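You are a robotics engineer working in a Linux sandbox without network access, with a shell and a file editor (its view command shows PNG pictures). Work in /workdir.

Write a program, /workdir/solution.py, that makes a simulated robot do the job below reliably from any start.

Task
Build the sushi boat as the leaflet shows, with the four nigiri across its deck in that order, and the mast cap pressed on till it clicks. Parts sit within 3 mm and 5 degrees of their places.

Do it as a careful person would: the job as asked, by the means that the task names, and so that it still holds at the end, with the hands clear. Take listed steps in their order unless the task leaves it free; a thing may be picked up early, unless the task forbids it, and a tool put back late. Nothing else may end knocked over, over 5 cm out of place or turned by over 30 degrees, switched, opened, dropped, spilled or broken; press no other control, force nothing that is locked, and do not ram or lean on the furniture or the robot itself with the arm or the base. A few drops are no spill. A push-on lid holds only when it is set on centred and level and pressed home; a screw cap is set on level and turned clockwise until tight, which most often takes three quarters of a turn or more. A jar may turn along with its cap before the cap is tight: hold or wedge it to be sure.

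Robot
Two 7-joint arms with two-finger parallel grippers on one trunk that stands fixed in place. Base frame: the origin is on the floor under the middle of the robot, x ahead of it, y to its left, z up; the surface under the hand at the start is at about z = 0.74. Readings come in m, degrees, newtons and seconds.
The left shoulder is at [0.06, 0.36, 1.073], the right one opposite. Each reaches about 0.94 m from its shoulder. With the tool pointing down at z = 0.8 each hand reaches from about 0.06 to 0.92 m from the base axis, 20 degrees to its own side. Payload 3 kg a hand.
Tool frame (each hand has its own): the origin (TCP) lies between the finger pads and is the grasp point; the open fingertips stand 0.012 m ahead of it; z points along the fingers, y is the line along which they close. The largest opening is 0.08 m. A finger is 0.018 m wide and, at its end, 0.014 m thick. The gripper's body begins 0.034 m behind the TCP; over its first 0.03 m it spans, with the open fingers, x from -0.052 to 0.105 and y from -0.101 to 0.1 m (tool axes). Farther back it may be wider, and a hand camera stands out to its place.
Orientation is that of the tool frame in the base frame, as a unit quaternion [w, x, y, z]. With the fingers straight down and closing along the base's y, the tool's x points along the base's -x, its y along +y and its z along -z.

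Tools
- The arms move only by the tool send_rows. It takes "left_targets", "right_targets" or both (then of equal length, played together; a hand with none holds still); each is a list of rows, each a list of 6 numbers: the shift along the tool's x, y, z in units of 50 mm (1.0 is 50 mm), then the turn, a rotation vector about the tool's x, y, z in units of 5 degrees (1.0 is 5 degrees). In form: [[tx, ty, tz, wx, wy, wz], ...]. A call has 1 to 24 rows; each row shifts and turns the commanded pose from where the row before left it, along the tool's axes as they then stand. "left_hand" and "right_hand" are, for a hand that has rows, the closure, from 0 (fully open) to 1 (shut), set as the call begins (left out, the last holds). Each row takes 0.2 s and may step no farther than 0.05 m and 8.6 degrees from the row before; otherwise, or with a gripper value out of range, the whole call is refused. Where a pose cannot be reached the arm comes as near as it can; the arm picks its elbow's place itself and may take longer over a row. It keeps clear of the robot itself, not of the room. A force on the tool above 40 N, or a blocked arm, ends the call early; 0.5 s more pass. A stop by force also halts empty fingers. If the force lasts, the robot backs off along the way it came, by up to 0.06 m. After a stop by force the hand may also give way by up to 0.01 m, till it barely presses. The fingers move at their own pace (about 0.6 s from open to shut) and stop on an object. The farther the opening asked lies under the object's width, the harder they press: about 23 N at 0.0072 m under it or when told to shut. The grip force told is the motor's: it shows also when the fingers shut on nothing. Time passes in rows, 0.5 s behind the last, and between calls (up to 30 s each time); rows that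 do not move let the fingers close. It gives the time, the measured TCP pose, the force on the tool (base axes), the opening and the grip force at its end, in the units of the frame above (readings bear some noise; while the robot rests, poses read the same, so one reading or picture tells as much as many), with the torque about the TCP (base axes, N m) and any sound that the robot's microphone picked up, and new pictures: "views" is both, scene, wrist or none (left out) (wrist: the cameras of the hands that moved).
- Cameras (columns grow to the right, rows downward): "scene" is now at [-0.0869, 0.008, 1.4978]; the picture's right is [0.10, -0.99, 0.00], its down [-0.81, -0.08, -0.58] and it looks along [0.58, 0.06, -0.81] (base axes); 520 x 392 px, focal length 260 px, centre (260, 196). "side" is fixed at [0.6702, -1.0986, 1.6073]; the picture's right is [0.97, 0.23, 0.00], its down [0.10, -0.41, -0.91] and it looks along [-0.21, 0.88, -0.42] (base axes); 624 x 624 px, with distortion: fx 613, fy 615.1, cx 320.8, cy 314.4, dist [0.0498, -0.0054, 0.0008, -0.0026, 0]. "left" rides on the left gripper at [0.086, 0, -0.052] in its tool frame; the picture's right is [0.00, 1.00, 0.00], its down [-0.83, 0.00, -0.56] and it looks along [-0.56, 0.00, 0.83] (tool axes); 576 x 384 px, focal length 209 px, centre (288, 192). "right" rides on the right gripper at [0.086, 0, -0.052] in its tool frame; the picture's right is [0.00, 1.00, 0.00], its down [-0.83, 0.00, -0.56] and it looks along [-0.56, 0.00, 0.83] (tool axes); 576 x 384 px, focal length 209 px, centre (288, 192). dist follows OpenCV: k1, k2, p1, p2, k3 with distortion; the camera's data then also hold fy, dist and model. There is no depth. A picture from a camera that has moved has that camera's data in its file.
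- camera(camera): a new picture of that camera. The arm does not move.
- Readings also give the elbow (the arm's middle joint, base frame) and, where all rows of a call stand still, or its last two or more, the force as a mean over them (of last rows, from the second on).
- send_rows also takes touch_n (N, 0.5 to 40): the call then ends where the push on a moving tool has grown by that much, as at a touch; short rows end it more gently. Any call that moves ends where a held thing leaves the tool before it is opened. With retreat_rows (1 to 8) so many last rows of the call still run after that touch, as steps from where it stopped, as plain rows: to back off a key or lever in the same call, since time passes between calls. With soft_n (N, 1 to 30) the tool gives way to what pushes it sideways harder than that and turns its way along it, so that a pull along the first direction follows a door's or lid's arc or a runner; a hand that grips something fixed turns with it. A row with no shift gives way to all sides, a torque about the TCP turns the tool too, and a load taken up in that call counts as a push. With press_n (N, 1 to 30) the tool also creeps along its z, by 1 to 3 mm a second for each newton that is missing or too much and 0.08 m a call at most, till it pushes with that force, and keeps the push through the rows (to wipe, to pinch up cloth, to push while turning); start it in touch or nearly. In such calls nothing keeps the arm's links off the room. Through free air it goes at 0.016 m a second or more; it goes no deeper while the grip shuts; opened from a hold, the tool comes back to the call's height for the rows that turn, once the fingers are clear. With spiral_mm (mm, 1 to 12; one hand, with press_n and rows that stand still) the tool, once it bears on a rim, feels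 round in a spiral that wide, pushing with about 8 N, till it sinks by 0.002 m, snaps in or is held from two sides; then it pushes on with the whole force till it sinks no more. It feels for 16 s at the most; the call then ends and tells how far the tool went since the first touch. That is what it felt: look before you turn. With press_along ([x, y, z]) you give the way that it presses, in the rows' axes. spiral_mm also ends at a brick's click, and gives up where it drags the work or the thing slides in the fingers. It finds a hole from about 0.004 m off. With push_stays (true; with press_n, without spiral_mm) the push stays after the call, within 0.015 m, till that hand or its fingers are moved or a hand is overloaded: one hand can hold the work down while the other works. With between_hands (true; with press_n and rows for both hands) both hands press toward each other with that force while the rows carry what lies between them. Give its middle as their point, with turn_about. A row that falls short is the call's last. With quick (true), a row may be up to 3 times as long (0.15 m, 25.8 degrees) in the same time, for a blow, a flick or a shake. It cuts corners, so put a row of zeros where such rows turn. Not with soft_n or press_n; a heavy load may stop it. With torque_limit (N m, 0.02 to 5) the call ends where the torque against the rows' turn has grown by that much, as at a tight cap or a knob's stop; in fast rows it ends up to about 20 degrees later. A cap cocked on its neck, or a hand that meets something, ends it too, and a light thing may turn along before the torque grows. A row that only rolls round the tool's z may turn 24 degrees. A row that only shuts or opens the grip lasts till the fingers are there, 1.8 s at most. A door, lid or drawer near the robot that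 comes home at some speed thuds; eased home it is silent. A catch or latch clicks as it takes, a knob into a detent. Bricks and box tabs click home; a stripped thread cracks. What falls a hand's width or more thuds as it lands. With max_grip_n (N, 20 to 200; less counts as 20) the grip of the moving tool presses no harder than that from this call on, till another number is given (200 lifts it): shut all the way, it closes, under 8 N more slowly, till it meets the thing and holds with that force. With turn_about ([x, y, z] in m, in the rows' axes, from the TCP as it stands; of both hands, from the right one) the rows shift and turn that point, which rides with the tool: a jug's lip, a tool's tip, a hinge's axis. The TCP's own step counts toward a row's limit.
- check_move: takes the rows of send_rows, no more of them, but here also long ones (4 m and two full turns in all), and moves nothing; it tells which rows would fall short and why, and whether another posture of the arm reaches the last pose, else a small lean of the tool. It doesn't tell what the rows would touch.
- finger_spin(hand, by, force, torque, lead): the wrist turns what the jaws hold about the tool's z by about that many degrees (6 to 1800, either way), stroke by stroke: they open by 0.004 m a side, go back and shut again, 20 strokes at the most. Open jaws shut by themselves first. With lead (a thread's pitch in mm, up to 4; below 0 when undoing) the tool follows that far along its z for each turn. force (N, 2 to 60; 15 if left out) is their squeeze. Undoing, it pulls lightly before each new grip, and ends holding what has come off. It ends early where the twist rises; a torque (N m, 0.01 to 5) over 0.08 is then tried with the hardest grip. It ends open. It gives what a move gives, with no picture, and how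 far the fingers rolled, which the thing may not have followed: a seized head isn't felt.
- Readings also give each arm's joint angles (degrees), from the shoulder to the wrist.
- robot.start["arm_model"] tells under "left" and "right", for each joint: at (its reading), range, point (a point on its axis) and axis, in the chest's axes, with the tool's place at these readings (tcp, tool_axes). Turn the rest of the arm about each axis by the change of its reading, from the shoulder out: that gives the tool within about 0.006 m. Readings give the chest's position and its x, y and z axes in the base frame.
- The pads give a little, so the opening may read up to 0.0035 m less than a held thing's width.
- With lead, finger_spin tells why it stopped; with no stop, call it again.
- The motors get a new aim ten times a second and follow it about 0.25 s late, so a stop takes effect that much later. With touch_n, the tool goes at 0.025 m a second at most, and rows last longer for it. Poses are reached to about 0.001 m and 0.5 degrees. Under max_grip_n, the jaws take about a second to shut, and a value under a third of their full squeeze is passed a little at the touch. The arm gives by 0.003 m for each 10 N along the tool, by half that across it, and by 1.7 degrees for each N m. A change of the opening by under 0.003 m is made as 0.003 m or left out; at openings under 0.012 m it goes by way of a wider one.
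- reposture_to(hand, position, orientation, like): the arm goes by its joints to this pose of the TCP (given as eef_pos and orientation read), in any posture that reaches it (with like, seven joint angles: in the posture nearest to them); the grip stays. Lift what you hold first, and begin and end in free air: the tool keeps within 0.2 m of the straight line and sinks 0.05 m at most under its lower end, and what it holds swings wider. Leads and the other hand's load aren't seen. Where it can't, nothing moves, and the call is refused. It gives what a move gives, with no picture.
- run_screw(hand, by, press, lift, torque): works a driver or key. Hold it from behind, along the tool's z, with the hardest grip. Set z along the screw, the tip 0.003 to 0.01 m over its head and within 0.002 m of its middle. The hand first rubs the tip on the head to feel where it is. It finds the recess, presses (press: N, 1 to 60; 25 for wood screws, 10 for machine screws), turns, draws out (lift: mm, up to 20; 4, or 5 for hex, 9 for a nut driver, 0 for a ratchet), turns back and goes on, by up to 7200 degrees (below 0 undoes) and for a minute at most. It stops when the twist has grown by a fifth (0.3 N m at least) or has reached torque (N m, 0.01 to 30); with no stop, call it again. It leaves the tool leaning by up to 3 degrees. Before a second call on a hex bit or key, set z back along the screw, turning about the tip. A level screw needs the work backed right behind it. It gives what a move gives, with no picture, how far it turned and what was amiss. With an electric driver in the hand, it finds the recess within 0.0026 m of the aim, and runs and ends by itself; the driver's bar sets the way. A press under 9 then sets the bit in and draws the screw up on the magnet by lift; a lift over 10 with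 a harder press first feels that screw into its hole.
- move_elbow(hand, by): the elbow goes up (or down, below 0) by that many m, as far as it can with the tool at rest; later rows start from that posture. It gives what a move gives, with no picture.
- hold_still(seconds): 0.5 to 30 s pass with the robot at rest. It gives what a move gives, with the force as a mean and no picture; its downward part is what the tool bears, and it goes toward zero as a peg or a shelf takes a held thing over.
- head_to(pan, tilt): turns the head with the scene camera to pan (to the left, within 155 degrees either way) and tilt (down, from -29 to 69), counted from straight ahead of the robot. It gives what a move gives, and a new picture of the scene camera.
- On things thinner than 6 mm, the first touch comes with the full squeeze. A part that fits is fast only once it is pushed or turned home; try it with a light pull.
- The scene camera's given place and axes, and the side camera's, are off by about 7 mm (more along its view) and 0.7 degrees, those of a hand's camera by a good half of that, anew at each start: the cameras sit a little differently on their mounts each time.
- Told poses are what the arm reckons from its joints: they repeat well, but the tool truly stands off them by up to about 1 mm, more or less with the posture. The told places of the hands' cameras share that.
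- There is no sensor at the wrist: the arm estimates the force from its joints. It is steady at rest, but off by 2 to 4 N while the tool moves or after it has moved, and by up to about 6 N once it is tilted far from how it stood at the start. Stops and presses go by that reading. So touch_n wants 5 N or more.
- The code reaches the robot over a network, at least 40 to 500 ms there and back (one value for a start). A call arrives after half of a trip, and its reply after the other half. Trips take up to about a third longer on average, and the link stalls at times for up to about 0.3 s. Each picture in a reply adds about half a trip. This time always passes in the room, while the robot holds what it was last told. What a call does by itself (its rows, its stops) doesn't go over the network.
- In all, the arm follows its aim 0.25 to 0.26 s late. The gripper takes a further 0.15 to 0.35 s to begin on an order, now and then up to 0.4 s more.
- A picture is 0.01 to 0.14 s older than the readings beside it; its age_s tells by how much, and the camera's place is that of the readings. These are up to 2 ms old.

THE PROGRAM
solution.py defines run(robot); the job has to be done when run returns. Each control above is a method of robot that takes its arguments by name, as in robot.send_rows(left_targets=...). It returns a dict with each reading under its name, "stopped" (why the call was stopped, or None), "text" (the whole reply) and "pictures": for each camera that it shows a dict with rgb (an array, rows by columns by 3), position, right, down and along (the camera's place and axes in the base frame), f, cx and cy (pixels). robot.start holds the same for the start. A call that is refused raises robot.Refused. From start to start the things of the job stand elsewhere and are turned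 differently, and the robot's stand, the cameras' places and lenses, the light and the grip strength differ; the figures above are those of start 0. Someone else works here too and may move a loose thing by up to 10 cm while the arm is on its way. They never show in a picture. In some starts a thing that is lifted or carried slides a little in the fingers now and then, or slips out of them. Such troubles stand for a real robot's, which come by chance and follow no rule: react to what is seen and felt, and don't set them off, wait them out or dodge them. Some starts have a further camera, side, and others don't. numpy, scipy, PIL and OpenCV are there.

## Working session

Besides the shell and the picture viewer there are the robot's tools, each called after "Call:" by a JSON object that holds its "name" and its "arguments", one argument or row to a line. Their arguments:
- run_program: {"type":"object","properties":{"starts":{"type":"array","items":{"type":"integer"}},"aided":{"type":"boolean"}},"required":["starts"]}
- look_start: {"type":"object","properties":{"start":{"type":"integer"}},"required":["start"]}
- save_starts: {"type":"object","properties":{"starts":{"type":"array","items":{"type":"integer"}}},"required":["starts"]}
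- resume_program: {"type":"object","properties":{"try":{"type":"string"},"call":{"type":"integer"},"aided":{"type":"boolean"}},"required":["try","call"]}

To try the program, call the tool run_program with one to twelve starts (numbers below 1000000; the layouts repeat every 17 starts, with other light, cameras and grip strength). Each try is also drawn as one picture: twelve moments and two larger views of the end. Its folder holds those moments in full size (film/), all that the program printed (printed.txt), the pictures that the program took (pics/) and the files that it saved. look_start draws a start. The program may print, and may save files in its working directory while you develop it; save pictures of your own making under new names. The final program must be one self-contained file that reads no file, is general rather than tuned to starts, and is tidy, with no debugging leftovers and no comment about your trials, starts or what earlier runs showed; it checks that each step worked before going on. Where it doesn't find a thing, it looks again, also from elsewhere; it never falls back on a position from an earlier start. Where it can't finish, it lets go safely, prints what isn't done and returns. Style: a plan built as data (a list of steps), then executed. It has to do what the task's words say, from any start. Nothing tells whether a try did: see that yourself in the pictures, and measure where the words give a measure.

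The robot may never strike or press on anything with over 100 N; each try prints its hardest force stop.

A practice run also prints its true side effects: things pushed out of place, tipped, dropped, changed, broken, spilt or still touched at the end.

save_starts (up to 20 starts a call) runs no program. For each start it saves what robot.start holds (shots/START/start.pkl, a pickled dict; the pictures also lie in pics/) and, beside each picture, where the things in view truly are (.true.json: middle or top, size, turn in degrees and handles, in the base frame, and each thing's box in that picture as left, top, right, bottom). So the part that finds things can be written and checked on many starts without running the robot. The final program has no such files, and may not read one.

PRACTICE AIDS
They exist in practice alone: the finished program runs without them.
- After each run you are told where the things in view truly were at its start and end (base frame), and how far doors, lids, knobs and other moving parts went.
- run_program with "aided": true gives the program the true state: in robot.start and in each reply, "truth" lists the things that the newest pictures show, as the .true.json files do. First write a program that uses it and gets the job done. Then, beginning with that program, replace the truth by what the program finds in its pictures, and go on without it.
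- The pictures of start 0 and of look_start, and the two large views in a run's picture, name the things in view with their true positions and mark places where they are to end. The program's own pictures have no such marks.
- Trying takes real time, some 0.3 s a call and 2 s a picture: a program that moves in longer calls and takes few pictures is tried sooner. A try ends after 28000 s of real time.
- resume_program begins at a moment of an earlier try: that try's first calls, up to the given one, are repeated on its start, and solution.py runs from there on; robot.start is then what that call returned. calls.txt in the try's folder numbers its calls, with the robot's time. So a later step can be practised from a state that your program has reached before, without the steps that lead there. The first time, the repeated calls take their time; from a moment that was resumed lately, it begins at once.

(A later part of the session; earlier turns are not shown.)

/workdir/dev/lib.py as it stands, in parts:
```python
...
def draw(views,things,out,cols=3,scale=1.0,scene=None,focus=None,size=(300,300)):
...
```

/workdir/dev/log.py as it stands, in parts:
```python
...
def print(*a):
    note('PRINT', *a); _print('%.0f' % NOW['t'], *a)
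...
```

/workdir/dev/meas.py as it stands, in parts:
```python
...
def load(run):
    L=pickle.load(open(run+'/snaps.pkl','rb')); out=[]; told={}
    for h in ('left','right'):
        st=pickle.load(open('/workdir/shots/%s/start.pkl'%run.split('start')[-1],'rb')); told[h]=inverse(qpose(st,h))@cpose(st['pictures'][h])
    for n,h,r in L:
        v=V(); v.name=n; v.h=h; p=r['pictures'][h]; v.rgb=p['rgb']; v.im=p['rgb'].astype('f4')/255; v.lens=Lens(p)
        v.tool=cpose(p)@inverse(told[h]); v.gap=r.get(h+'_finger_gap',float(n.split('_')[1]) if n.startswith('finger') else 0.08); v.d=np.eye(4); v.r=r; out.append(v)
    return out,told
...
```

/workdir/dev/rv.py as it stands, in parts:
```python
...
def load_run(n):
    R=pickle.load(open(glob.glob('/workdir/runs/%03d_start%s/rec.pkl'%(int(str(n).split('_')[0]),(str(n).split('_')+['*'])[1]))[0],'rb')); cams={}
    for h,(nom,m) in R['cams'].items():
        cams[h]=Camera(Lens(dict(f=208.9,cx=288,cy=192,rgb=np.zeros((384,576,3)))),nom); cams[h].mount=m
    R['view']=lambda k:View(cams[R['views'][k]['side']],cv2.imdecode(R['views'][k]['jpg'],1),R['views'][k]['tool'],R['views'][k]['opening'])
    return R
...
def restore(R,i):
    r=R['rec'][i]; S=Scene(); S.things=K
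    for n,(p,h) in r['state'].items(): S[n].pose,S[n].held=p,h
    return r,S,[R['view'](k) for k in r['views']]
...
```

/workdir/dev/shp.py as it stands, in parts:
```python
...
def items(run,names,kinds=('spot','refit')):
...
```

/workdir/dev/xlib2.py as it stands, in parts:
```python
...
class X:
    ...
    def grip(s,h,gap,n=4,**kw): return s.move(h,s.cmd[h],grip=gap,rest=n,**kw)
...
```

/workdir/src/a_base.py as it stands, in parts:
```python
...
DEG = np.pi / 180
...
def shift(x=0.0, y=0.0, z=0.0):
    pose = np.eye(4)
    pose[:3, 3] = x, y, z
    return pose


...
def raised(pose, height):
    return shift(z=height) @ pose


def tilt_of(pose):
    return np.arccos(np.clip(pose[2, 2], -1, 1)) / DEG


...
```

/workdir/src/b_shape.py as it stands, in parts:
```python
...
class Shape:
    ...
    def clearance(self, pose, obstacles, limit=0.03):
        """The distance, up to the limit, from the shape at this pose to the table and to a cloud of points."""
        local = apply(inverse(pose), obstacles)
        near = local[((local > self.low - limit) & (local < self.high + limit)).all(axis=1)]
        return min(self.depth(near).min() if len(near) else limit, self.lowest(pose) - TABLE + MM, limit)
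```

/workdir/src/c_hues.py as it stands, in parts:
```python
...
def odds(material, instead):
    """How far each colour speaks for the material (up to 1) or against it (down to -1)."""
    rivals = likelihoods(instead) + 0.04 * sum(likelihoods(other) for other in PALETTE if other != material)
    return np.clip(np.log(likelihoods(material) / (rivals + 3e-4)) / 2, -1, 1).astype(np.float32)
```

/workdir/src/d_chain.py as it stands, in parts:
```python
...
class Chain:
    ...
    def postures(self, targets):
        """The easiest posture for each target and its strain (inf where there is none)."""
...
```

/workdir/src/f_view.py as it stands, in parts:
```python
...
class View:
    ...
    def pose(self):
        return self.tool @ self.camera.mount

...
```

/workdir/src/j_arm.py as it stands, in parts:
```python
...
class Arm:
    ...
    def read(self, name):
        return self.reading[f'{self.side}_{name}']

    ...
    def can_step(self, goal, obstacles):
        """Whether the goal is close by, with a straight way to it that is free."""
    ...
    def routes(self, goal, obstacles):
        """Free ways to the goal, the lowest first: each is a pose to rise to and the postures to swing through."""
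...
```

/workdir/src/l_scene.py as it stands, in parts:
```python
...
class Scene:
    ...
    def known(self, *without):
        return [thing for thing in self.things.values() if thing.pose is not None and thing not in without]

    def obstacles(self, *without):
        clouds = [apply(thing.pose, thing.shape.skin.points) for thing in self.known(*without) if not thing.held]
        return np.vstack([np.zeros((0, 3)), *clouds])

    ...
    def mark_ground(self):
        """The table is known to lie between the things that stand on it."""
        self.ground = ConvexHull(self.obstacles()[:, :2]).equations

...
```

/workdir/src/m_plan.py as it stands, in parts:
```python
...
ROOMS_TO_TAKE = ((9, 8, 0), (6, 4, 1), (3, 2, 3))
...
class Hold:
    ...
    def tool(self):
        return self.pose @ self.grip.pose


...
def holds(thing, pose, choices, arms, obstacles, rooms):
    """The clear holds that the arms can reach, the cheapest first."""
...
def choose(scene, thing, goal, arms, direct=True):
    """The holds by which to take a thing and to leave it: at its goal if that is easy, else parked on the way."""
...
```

Call:
{"name": "run_program", "arguments": {
  "starts": [6,10,13,5],
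  "aided": true
}}

```text
start 6: the program ran to its end; ended at 1347 s after 705 calls; force stops 0; side effects: none; picture: runs/027_start6/film.png
truly, at the start (base frame, m): boat hull middle [0.607, -0.034, 0.782], turned -93.0 degrees; bamboo deck middle [0.446, -0.011, 0.754], turned -86.0 degrees; boat cabin middle [0.687, 0.36, 0.763], turned 136.0 degrees; cabin roof middle [0.604, 0.269, 0.756], turned -74.0 degrees; boat railing middle [0.407, -0.296, 0.752], turned -105.0 degrees; boat railing middle [0.477, -0.305, 0.752], turned -78.0 degrees; boat mast middle [0.575, -0.385, 0.834], turned -90.0 degrees; boat sail middle [0.66, -0.347, 0.809], turned -90.0 degrees; tuna nigiri middle [0.395, 0.165, 0.76], turned 102.0 degrees; omelette nigiri middle [0.434, 0.371, 0.763], turned 161.0 degrees; prawn nigiri middle [0.381, 0.273, 0.753], turned 6.0 degrees; mackerel nigiri middle [0.614, 0.44, 0.753], turned 94.0 degrees; mast cap middle [0.729, -0.105, 0.749], turned -156.0 degrees; sushi slate middle [0.445, 0.248, 0.746], turned -82.0 degrees; sushi boat leaflet middle [0.879, 0.058, 0.873], turned -90.0 degrees
truly, at the end (base frame, m): boat hull middle [0.607, -0.034, 0.782], turned -93.0 degrees; bamboo deck middle [0.609, 0.012, 0.794], turned -93.0 degrees; boat cabin middle [0.616, 0.16, 0.815], turned -3.0 degrees; cabin roof middle [0.616, 0.159, 0.846], turned 177.0 degrees; boat railing middle [0.548, 0.014, 0.804], turned -92.0 degrees; boat railing middle [0.671, 0.009, 0.804], turned 87.0 degrees; boat mast middle [0.602, -0.148, 0.87], turned 177.0 degrees; boat sail middle [0.601, -0.148, 0.903], turned -92.0 degrees; tuna nigiri middle [0.612, 0.081, 0.805], turned 87.0 degrees; omelette nigiri middle [0.611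, 0.035, 0.805], turned -92.0 degrees; prawn nigiri middle [0.608, -0.012, 0.805], turned -92.0 degrees; mackerel nigiri middle [0.606, -0.058, 0.805], turned -92.0 degrees; mast cap middle [0.602, -0.148, 0.965], turned 138.0 degrees; sushi slate middle [0.445, 0.248, 0.746], turned -82.0 degrees
1059 Setback: stopped (right hand): the held thing left the tool; the commanded pose is now the measured one
cpu 298 s, 199 pictures

start 10: the program ran to its end; ended at 1214 s after 667 calls; force stops 0; side effects: none; picture: runs/027_start10/film.png
truly, at the start (base frame, m): boat hull middle [0.555, 0.074, 0.782], turned -90.0 degrees; bamboo deck middle [0.397, 0.109, 0.754], turned 92.0 degrees; boat cabin middle [0.56, 0.353, 0.763], turned 10.0 degrees; cabin roof middle [0.533, 0.514, 0.756], turned 99.0 degrees; boat railing middle [0.361, -0.234, 0.752], turned -58.0 degrees; boat railing middle [0.677, -0.033, 0.752], turned -97.0 degrees; boat mast middle [0.525, -0.285, 0.834], turned -90.0 degrees; boat sail middle [0.61, -0.247, 0.809], turned -90.0 degrees; tuna nigiri middle [0.463, 0.365, 0.761], turned 62.0 degrees; omelette nigiri middle [0.633, 0.467, 0.753], turned -32.0 degrees; prawn nigiri middle [0.379, 0.356, 0.765], turned 121.0 degrees; mackerel nigiri middle [0.348, 0.466, 0.753], turned 13.0 degrees; mast cap middle [0.35, -0.039, 0.749], turned 179.0 degrees; sushi slate middle [0.402, 0.355, 0.746], turned -97.0 degrees
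truly, at the end (base frame, m): boat hull middle [0.555, 0.074, 0.782], turned -90.0 degrees; bamboo deck middle [0.555, 0.12, 0.794], turned 90.0 degrees; boat cabin middle [0.555, 0.268, 0.815], turned -90.0 degrees; cabin roof middle [0.555, 0.268, 0.846], turned -180.0 degrees; boat railing middle [0.493, 0.12, 0.804], turned -90.0 degrees; boat railing middle [0.616, 0.12, 0.804], turned 90.0 degrees; boat mast middle [0.555, -0.04, 0.87], turned -90.0 degrees; boat sail middle [0.555, -0.04, 0.903], turned -90.0 degrees; tuna nigiri middle [0.555, 0.188, 0.805], turned 90.0 degrees; omelette nigiri middle [0.555, 0.143, 0.805], turned -90.0 degrees; prawn nigiri middle [0.555, 0.097, 0.805], turned 90.0 degrees; mackerel nigiri middle [0.555, 0.051, 0.805], turned 90.0 degrees; mast cap middle [0.555, -0.04, 0.965], turned 41.0 degrees; sushi slate middle [0.402, 0.355, 0.746], turned -97.0 degrees
135 Setback: stopped in row 3 (left hand): the held thing left the tool; the commanded pose is now the measured one
860 Setback: a finger met something at the mackerel
881 Setback: a finger met something at the mackerel
cpu 212 s, 183 pictures

start 13: the program ran to its end; ended at 912 s after 442 calls; force stops 0; side effects: none; picture: runs/027_start13/film.png
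truly, at the start (base frame, m): boat hull middle [0.531, 0.057, 0.782], turned -94.0 degrees; bamboo deck middle [0.351, 0.06, 0.754], turned -79.0 degrees; boat cabin middle [0.449, 0.476, 0.763], turned 77.0 degrees; cabin roof middle [0.658, 0.438, 0.756], turned -173.0 degrees; boat railing middle [0.635, -0.357, 0.752], turned 28.0 degrees; boat railing middle [0.388, -0.263, 0.752], turned 110.0 degrees; boat mast middle [0.475, -0.285, 0.834], turned -90.0 degrees; boat sail middle [0.56, -0.247, 0.809], turned -90.0 degrees; tuna nigiri middle [0.431, 0.332, 0.753], turned -43.0 degrees; omelette nigiri middle [0.283, 0.282, 0.753], turned -178.0 degrees; prawn nigiri middle [0.607, 0.346, 0.753], turned -40.0 degrees; mackerel nigiri middle [0.354, 0.501, 0.753], turned 17.0 degrees; mast cap middle [0.341, -0.109, 0.749], turned 92.0 degrees; sushi boat leaflet middle [0.788, 0.026, 0.873], turned -95.0 degrees; sushi slate middle [0.351, 0.321, 0.746], turned -92.0 degrees
truly, at the end (base frame, m): boat hull middle [0.531, 0.057, 0.782], turned -94.0 degrees; bamboo deck middle [0.535, 0.103, 0.794], turned 85.0 degrees; boat cabin middle [0.547, 0.251, 0.815], turned -4.0 degrees; cabin roof middle [0.547, 0.251, 0.846], turned -94.0 degrees; boat railing middle [0.596, 0.098, 0.804], turned 86.0 degrees; boat railing middle [0.474, 0.108, 0.804], turned 85.0 degrees; boat mast middle [0.475, -0.285, 0.834], turned -90.0 degrees; boat sail middle [0.56, -0.247, 0.809], turned -90.0 degrees; tuna nigiri middle [0.541, 0.173, 0.805], turned 85.0 degrees; omelette nigiri middle [0.283, 0.282, 0.753], turned -178.0 degrees; prawn nigiri middle [0.607, 0.346, 0.753], turned -40.0 degrees; mackerel nigiri middle [0.354, 0.501, 0.753], turned 17.0 degrees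; mast cap middle [0.341, -0.109, 0.749], turned 92.0 degrees; sushi slate middle [0.351, 0.321, 0.746], turned -92.0 degrees
348 moved: cabin 83 at 347.6
692 Setback: found no free way
708 Setback: found no free way
724 Setback: found no free way
740 Setback: found no free way
757 Setback: found no free way
774 Setback: found no free way
790 Setback: found no free way
806 Setback: found no free way
823 Setback: found no free way
839 Setback: found no free way
856 Setback: found no free way
873 Setback: found no free way
890 Setback: found no free way
906 Setback: found no free way
906 Stopped: found no free way. Not done: build in omelette, build in prawn, build in mackerel, build in mast, build in sail, build in cap, press home cap
cpu 191 s, 113 pictures

start 5: the program ran to its end; ended at 1084 s after 631 calls; force stops 0; side effects: sb mast is still touched; picture: runs/027_start5/film.png
truly, at the start (base frame, m): boat hull middle [0.624, -0.015, 0.782], turned -84.0 degrees; bamboo deck middle [0.442, -0.02, 0.754], turned -90.0 degrees; boat cabin middle [0.476, 0.426, 0.763], turned -113.0 degrees; cabin roof middle [0.627, 0.317, 0.756], turned 95.0 degrees; boat railing middle [0.413, -0.302, 0.752], turned -54.0 degrees; boat railing middle [0.371, -0.083, 0.752], turned 87.0 degrees; boat mast middle [0.575, -0.385, 0.834], turned -90.0 degrees; boat sail middle [0.66, -0.347, 0.809], turned -90.0 degrees; tuna nigiri middle [0.58, 0.253, 0.753], turned -91.0 degrees; omelette nigiri middle [0.457, 0.269, 0.765], turned -176.0 degrees; prawn nigiri middle [0.362, 0.227, 0.753], turned -10.0 degrees; mackerel nigiri middle [0.667, 0.401, 0.753], turned 179.0 degrees; mast cap middle [0.505, -0.399, 0.749], turned 41.0 degrees; sushi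 slate middle [0.434, 0.227, 0.746], turned -93.0 degrees; sushi boat leaflet middle [0.874, -0.032, 0.873], turned -94.0 degrees
truly, at the end (base frame, m): boat hull middle [0.624, -0.015, 0.783], turned -84.0 degrees; bamboo deck middle [0.619, 0.03, 0.795], turned -84.0 degrees; boat cabin middle [0.602, 0.177, 0.817], turned 8.0 degrees; cabin roof middle [0.602, 0.177, 0.849], turned 8.0 degrees; boat railing middle [0.557, 0.023, 0.806], turned -84.0 degrees; boat railing middle [0.679, 0.037, 0.806], turned 96.0 degrees; boat mast middle [0.637, -0.129, 0.87], turned -174.0 degrees; boat sail middle [0.637, -0.13, 0.902], turned -84.0 degrees; tuna nigiri middle [0.61, 0.101, 0.807], turned 96.0 degrees; omelette nigiri middle [0.615, 0.053, 0.806], turned -84.0 degrees; prawn nigiri middle [0.621, 0.008, 0.806], turned 96.0 degrees; mackerel nigiri middle [0.626, -0.038, 0.805], turned 96.0 degrees; mast cap middle [0.565, -0.266, 0.749], turned 111.0 degrees; sushi boat leaflet middle [0.874, -0.032, 0.873], turned -94.0 degrees
.persist(lambda: self.clicked or attempt(), tries=3)
    ~~~~~~~~~~~~^^^^^^^^^^^^^^^^^^^^^^^^^^^^^^^^^^^^^^^^^^^^
  File "solution.py", line 1746, in persist
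    if attempt():
       ~~~~~~~^^
  File "solution.py", line 1820, in <lambda>
    self.persist(lambda: self.clicked or attempt(), tries=3)
                                         ~~~~~~~^^
  File "solution.py", line 1816, in attempt
    arm.press(float(force))
    ~~~~~~~~~^^^^^^^^^^^^^^
  File "solution.py", line 1914, in g
    r = f(*a, **k)
  File "solution.py", line 1116, in press
    self.send([STILL] * rows, press_n=force)
    ~~~~~~~~~^^^^^^^^^^^^^^^^^^^^^^^^^^^^^^^
  File "solution.py", line 1069, in send
    self.reading = self.robot.send_rows(**{f'{self.side}_targets': rows[first:first + 24]}, **options)
                   ~~~~~~~~~~~~~~~~~~~~^^^^^^^^^^^^^^^^^^^^^^^^^^^^^^^^^^^^^^^^^^^^^^^^^^^^^^^^^^^^^^^
  File "solution.py", line 1892, in call
    rep = getattr(self.r, name)(**k)
           ~~~~~~~~~~~~^^
Refused: 36.0 is not a number from 1 to 30

cpu 176 s, 165 pictures
```

```bash
cd /workdir; cat /tmp/all8.txt | grep '!' | cut -c1-120; wc -l /tmp/all8.txt; awk '/APPROACH cap/{f=1} f' runs/027_start5/log.txt | cut -c1-150 | head -48
```

```text
14 st 0.85/0.19 leaf 9/0! cams 0.4/0.02 0.5/0.08 182s
25 /tmp/all8.txt
 971.7 APPROACH cap right cost1.1 w18 open30 lean10 [5.8 0.0 15.6] call 569
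 987.7  #140 spot cap 2 views ratio0.92 sup0.44 moved2 err[-1.2 0.4 -0.6] yaw-35.5 tilt85/85
 987.7   shows True v151 0.43
 987.7 GRASP cap
 994.1   shows True v152 0.23
1002.0  #141 cap held 0.18 err[-0.6 -0.3 -0.9] yaw-17.5 tilt85/85
1002.0   gap17.1 force22.1 in hand [0.3 -0.1 -0.1 0.0 -0.0 0.0]
1002.0 INSERT cap call 583
1015.2  #142 cap held 0.23 err[0.3 -0.1 0.2] yaw14.4 tilt0/2 SLID 0.42 [-3.9 0.1 1.0 -0.2 -0.1 0.0] err[0.2 -0.0 -3.8] yaw14.2 tilt0/2
1015.2  #143 hull  0.55>0.68  [0.2 1.0 0.0 -0.0 0.0 0.1] err[-1.2 0.5 0.0] yaw0.6 tilt0/0
1015.2  #144 mast  0.23>0.57  [-1.7 -2.3 0.0 0.2 0.2 -0.0] err[-2.5 -2.7 0.5] yaw0.6 tilt0/0
1020.6  #145 cap held 0.41 err[-0.2 0.2 -4.4] yaw14.6 tilt0/1
1020.6  #146 hull  0.72>0.72  [0.1 -0.1 0.0 -0.0 -0.0 -0.1] err[-1.1 0.5 0.0] yaw0.5 tilt0/0
1020.6  #147 mast  0.59>0.50  [0.1 -1.4 0.1 0.2 0.0 0.0] err[-2.5 -4.1 0.6] yaw0.5 tilt0/0
1026.0  #148 cap held 0.42 err[-0.2 -0.2 -3.8] yaw14.2 tilt0/1
1026.0  #149 hull  0.72>0.71  [0.0 0.0 0.0 -0.0 -0.0 -0.0] err[-1.1 0.5 0.0] yaw0.5 tilt0/0
1026.0  #150 mast  0.59>0.78  [0.3 -0.1 0.0 0.1 -0.0 0.0] err[-2.2 -4.2 0.6] yaw0.5 tilt0/0
1033.5  #151 cap held 0.32 err[-0.6 -0.7 -4.0] yaw14.4 tilt0/5
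1037.2 TRUTH boat mast moved [2.0 5.0 0.0]
1037.2 TRUTH boat sail moved [2.0 7.0 0.0]
1037.2  #152 cap held 0.07 err[-1.2 -1.1 -6.8] yaw25.4 tilt1/55 SLID 0.29 [-2.7 0.3 5.3 -0.3 0.0 -0.0] err[-2.5 -5.3 -10.7] yaw25.1 tilt1/55
1037.2   lowered True pecks 1 at [-3.4 -0.5 -11.4 -0.2 -0.3 -0.4]
1037.2 RELEASE cap F [-1.2 -2.8 7.7]
1039.6   stop: None heard thud F [-1.0 -2.2 0.3]
1044.1 TRUTH boat mast moved [-2.0 -5.0 0.0]
1044.1 TRUTH boat sail moved [-2.0 -7.0 0.0]
1046.5  #153 hull  0.94>0.90  [-0.3 -0.1 0.1 -0.0 0.0 0.2] err[-1.4 0.4 0.0] yaw0.7 tilt0/0
1046.5  #154 mast  0.57>0.12 REJECTED [-0.3 0.2 -0.0 -0.0 -0.0 0.0] err[-2.4 -4.0 0.7] yaw0.7 tilt0/0
1046.5  #155 cap  0.09>0.18  [0.4 0.4 -0.2 -0.0 -0.0 -0.0] err[69.5 133.6 217.6] yaw-14.3 tilt0/86
1046.5 IN PLACE cap
1065.4  #156 hull  0.94>0.89  [0.3 -0.3 0.0 -0.1 0.1 -0.3] err[-1.1 0.1 -0.0] yaw0.4 tilt0/0
1065.4  #157 mast  0.22>0.49  [-0.5 4.3 0.0 0.5 -0.1 -0.0] err[-2.6 -0.2 0.9] yaw0.4 tilt1/0
1076.3 press 12.0 [633.9 -130.0 973.2] 
1079.0 press 18.0 [634.3 -130.3 973.2] 
1081.5 press 24.0 [635.1 -130.9 973.0] 
1084.1 press 30.0 [635.6 -131.9 972.6] 
1084.1 REFUSED send_rows 36.0 is not a number from 1 to 30
```

```bash
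cd /workdir && awk '$1>660 && $1<712' runs/027_start13/log.txt | cut -c1-170; echo; awk '$1>125 && $1<175' runs/027_start10/log.txt | cut -c1-150 | head; awk '$1>830 && $1<915' runs/027_start10/log.txt | cut -c1-150; echo; awk '$1>1040 && $1<1100' runs/027_start6/log.txt | cut -c1-150
```

```text
 660.1  #82 tuna held 0.55 err[-0.3 -0.4 -0.6] yaw-0.2 tilt0/1
 660.1  #83 hull  0.75>0.76  [-0.0 -0.0 -0.2 -0.0 0.0 -0.0] err[0.6 -0.2 -0.2] yaw-0.5 tilt0/0
 667.0   lowered True pecks 1 at [-0.3 0.2 0.2 -0.1 0.0 -0.1]
 667.0 RELEASE tuna F [1.4 -1.0 -0.5]
 676.4  #84 hull  0.83>0.82  [-0.1 -0.1 -0.1 -0.0 -0.0 -0.0] err[0.5 -0.3 -0.1] yaw-0.5 tilt0/0
 676.4  #85 tuna  0.72>0.76  [0.3 0.1 -0.1 0.0 0.0 -0.2] err[-0.2 -1.6 -0.5] yaw0.3 tilt0/0
 676.4 IN PLACE tuna
 676.4 APPROACH omelette left cost1.9 w60 open78 lean15 [7.7 0.0 18.4] call 356
 691.8 PRINT Setback: found no free way
 691.8 RECOVER
 694.3 APPROACH omelette left cost3.4 w60 open78 lean15 [7.7 0.0 18.4] call 362
 707.8 PRINT Setback: found no free way
 707.8 RECOVER
 710.2 APPROACH omelette left cost4.9 w60 open78 lean15 [7.7 0.0 18.4] call 368

 132.6  #15 deck held 0.86 err[-0.0 0.1 0.5] yaw-0.0 tilt0/1
 132.6   gap8.0 force25.0 in hand [0.1 -0.1 0.8 -0.0 -0.0 0.0]
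 132.6 INSERT deck call 59
 134.7   stop: stopped in row 3 (left hand): the held thing left the tool;  heard None F [0.4 0.7 -0.6]
 134.7 PRINT Setback: stopped in row 3 (left hand): the held thing left the tool; the commanded pose is now the measured one
 134.7 RECOVER
 134.7 SEARCH deck
 155.9  #16 spot deck 4 views ratio1.01 sup0.66 moved0 err[-0.1 -0.9 -0.3] yaw-0.4 tilt0/0
 155.9 APPROACH deck right cost0.0 w8 open26 lean0 [100.3 0.0 26.0] call 72
 174.3  #17 spot deck 2 views ratio1.00 sup0.79 moved1 err[0.8 -0.9 -0.1] yaw-0.4 tilt0/0
 848.6  #108 spot mackerel 2 views ratio0.79 sup0.80 moved1 err[-0.2 -1.1 -0.4] yaw0.5 tilt0/0
 848.6   shows True v129 0.70
 848.6 GRASP mackerel
 857.7   shows True v130 0.93
 859.9 PRINT Setback: a finger met something at the mackerel
 859.9 RECOVER
 862.2 APPROACH mackerel left cost4.9 w60 open66 lean20 [1.7 0.0 21.0] call 470
 870.0  #109 spot mackerel 2 views ratio0.82 sup0.93 moved1 err[-0.5 -0.6 0.2] yaw0.3 tilt0/0
 870.0   shows True v132 0.96
 870.0 GRASP mackerel
 878.7   shows True v133 0.95
 880.9 PRINT Setback: a finger met something at the mackerel
 880.9 RECOVER
 883.2 APPROACH mackerel left cost3.4 w60 open66 lean20 [0.3 0.0 17.2] call 482
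 891.3  #110 spot mackerel 2 views ratio0.80 sup0.92 moved0 err[-0.5 -0.5 0.5] yaw0.4 tilt0/0
 891.3   shows True v135 0.95
 891.3 GRASP mackerel
 900.0   shows True v136 0.85
 904.7   squeezed 59.2/2.5
 908.8  #111 mackerel held 0.73 err[-0.1 -0.4 -0.0] yaw0.2 tilt0/0
 908.8   gap59.6 force1.9 in hand [-1.0 0.0 -0.3 -0.0 -0.0 0.0]
 908.8 INSERT mackerel call 497

1045.6   shows True v158 0.54
1053.6  #143 cap held 0.41 err[0.3 -0.2 -0.5] yaw-18.1 tilt85/85
1053.6   gap17.2 force24.3 in hand [0.7 0.0 0.5 -0.0 -0.0 0.0]
1053.6 INSERT cap call 564
1059.3   stop: stopped (right hand): the held thing left the tool; the comm heard thud, thud F [1.6 0.6 -3.4]
1059.3 PRINT Setback: stopped (right hand): the held thing left the tool; the commanded pose is now the measured one
1059.3 RECOVER
1059.3 SEARCH cap
1084.5  #144 spot cap 4 views NOT FOUND
```

```bash
cd /workdir && export OMP_NUM_THREADS=1 OPENBLAS_NUM_THREADS=1 && cat > dev/z.py <<'E'
"""z.py RUN rec[:view] ... : zoomed crops round the tool point with the recorded result drawn (left: plain)"""
exec(open('/workdir/dev/rv.py').read().split("if __name__")[0])
R=load_run(sys.argv[1]); ims=[]
for a in sys.argv[2:]:
    i,k=(a+':-1').split(':')[:2]; r,S,V=restore(R,int(i)); t=S[r['name']]; v=V[int(k)]
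    if r['result'][0] is not None: t.pose=r['result'][0]
    im=draw([v],[t]+[x for x in S.known(t) if x.held],None,1,3,S.known()); raw=cv2.resize(v.rgb[::-1,::-1,::-1],None,fx=3,fy=3,interpolation=cv2.INTER_CUBIC)
    ims.append(np.vstack([x[240:760,610:1120] for x in (raw,im)]))
cv2.imwrite('/workdir/v/d.png',np.hstack(ims))
E
python dev/z.py 27_5 144:0 144:1 150
```

```text
(no output)
```

View /workdir/v/d.png

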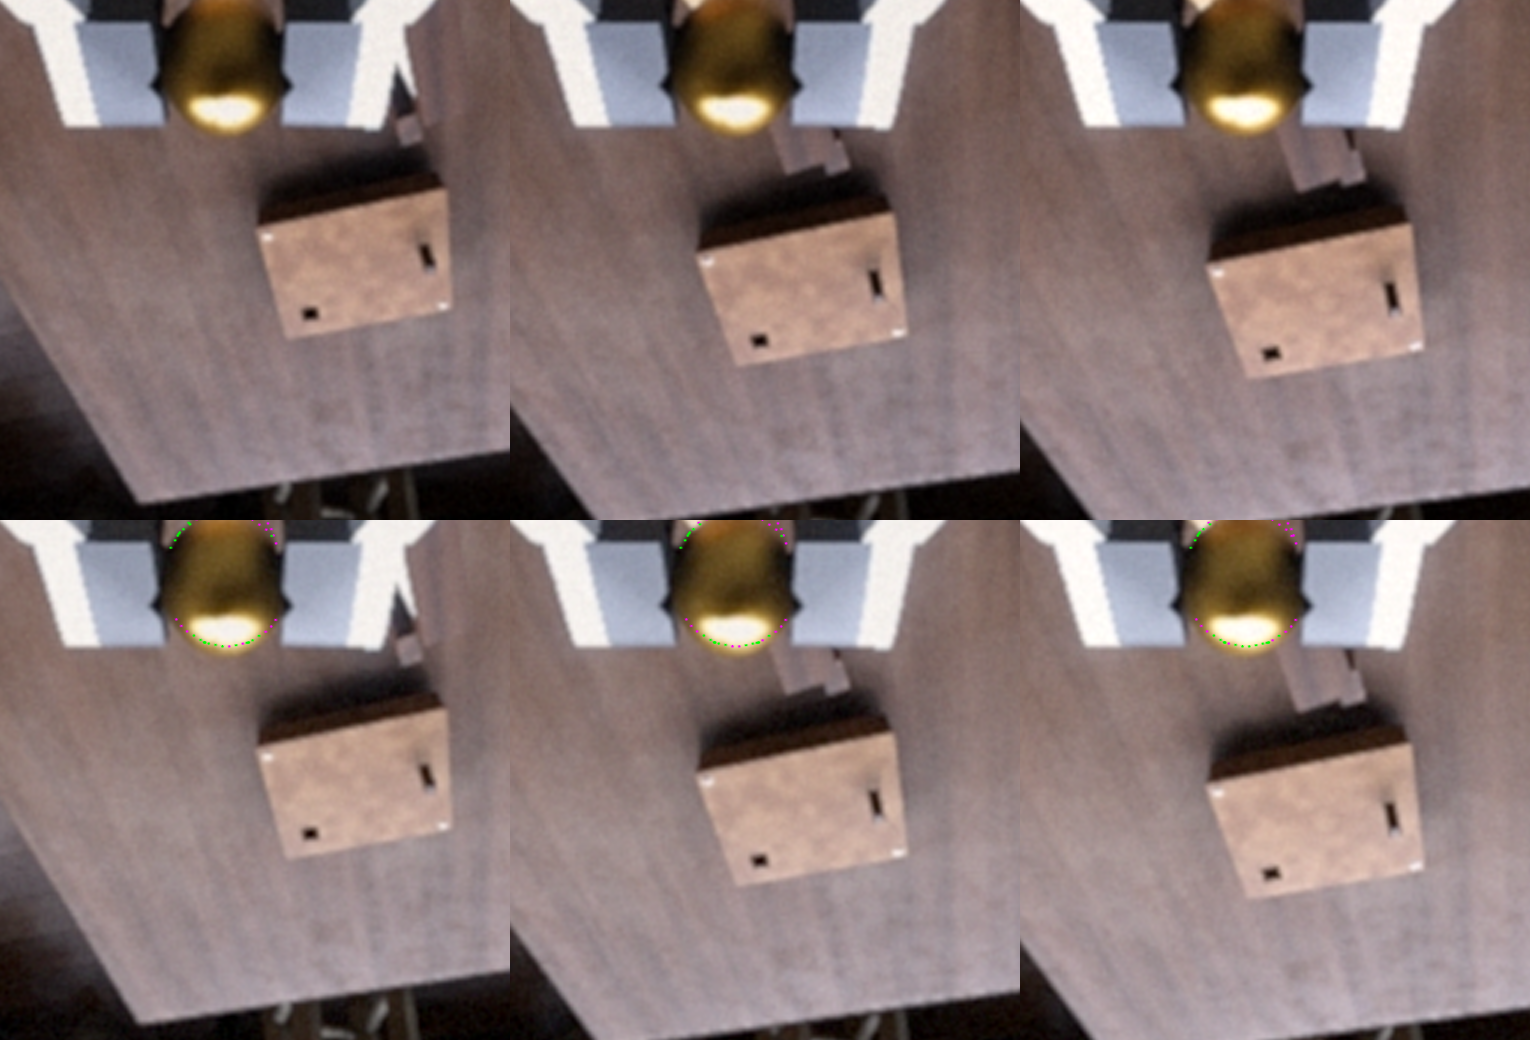

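```bash
cd /workdir && export OMP_NUM_THREADS=1 OPENBLAS_NUM_THREADS=1 && sed -n '466,470p;478,482p' runs/027_start10/calls.txt | cut -c1-260; cat > /tmp/x.py <<'E'
exec(open('/workdir/dev/rv.py').read().split("if __name__")[0])
R=load_run('27_13'); D=pickle.load(open('/workdir/data/s13.pkl','rb'))
class Rb: start=D['start']
arms=[Arm(Rb,h) for h in('left','right')]; S=Scene()
for n,(p,h) in R['end'].items(): S[n].pose,S[n].held=p,h
S.mark_ground(); t=S['omelette']; print(t.middle,tilt_of(t.pose)); ob=S.obstacles(t)
H=holds(t,t.pose,t.grips,arms,ob,ROOMS_TO_TAKE); print([(h.arm.side[0],round(h.cost,1),round(h.grip.width*1e3),round(180-tilt_of(h.tool))) for h in H])
for v in R['views'][-3:]: print(v['t'],v['side'],v['read'][:3,3],180-tilt_of(v['read']))
a=arms[0]; c,tk,lv=choose(S,t,S['hull'].pose@shift(-.023),arms); print(c,tk.tool,lv.tool[:3,3])
for dz in (0,.02,.05,.08,.1,.12,.15,.2): 
    p,s=a.chain.postures([raised(tk.tool,dz)]); print(dz,p[0]/DEG,s)
a.aim=R['views'][-1]['read']; p,s=a.chain.postures([a.aim]); print('at',p[0]/DEG,s)
a.reading=dict(a.reading); a.reading['left_joint angles']=p[0]/DEG
g=raised(tk.tool,.05); print(a.can_step(g,S.obstacles()),len(list(a.routes(g,S.obstacles()))), a.clearance(g,S.obstacles()))
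E
python /tmp/x.py; sed -n '356,363p' runs/027_start13/calls.txt | cut -c1-200
```

```text
466 855.4 s send_rows
467 856.9 s send_rows
468 857.7 s send_rows
469 859.9 s send_rows
470 862.2 s send_rows
478 876.4 s send_rows
479 877.9 s send_rows
480 878.7 s send_rows
481 880.9 s send_rows
482 883.2 s send_rows
[0.28 0.28 0.75] 90.03928343249558
[('l', np.float64(1.6), 60, 15), ('l', np.float64(1.9), 60, 15), ('r', np.float64(2.6), 60, 0), ('r', np.float64(2.6), 60, 0), ('r', np.float64(2.8), 60, 15), ('r', np.float64(2.8), 60, 15), ('r', np.float64(3.1), 60, 25), ('r', np.float64(3.1), 60, 25), ('r', np.float64(3.6), 60, 35), ('r', np.float64(4.7), 60, 35), ('r', np.float64(5.2), 60, 45), ('r', np.float64(6.6), 60, 35), ('r', np.float64(6.7), 60, 35), ('r', np.float64(7.2), 60, 45)]
873.4 left [0.33 0.25 0.96] 14.94427397983452
889.9 left [0.33 0.25 0.96] 14.830609022962875
906.5 left [0.33 0.25 0.96] 15.058204866345989
13.475390036873566 [[-0.97 -0.04  0.26  0.28]
 [-0.04  1.    0.01  0.28]
 [-0.26 -0.   -0.97  0.76]
 [ 0.    0.    0.    1.  ]] [0.46 0.34 0.76]
0 [ 94.79  25.72 -46.09 164.34 152.85  13.18 -97.69] [2.05]
0.02 [100.05  20.57 -52.65 165.62 150.85   9.02 -98.03] [2.07]
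0.05 [0. 0. 0. 0. 0. 0. 0.] [inf]
0.08 [ -32.2   -10.12   45.35  167.39 -147.79   -6.12 -195.84] [3.]
0.1 [ -26.45  -14.77   41.18  166.65 -151.54  -11.36 -190.11] [3.26]
0.12 [ 43.73 -12.87  -0.84 168.1  141.9  -17.48 -99.14] [2.98]
0.15 [0. 0. 0. 0. 0. 0. 0.] [inf]
0.2 [0. 0. 0. 0. 0. 0. 0.] [inf]
at [0. 0. 0. 0. 0. 0. 0.] [inf]
False 0 0.027896243947462075
356 676.4 s send_rows
357 681.6 s send_rows
358 684.6 s send_rows
359 688.1 s reposture_to
360 690.9 s send_rows
361 691.8 s send_rows
362 694.3 s send_rows
363 698.3 s send_rows
```

```bash
cd /workdir && export OMP_NUM_THREADS=1 OPENBLAS_NUM_THREADS=1 && cat > /tmp/x.py <<'E'
exec(open('/workdir/dev/rv.py').read().split("if __name__")[0])
rows=[]
for n in ('27_5','27_6','27_10','25_8','22_3','26_4'):
    R=load_run(n); idx=[i for i,r in enumerate(R['rec']) if r['name']=='cap' and r['state']['cap'][1]]
    ims=[]
    for i in (idx[0],idx[len(idx)//2],idx[-1]):
        r,S,V=restore(R,i); v=V[-1]; c=v.rgb.astype(np.int32)//4; m=odds('brass','table')[(c[...,0]*64+c[...,1])*64+c[...,2]]
        f=lambda im:cv2.resize(np.ascontiguousarray(im[::-1,::-1][50:150,238:338]),None,fx=2.4,fy=2.4,interpolation=cv2.INTER_CUBIC)
        ims+=[f(v.rgb[...,::-1]),f(np.repeat(((m*.5+.5)*255).astype(np.uint8)[...,None],3,2))]
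    rows.append(np.hstack(ims))
cv2.imwrite('/workdir/v/d.png',np.vstack(rows))
E
python /tmp/x.py
```

```text
(no output)
```

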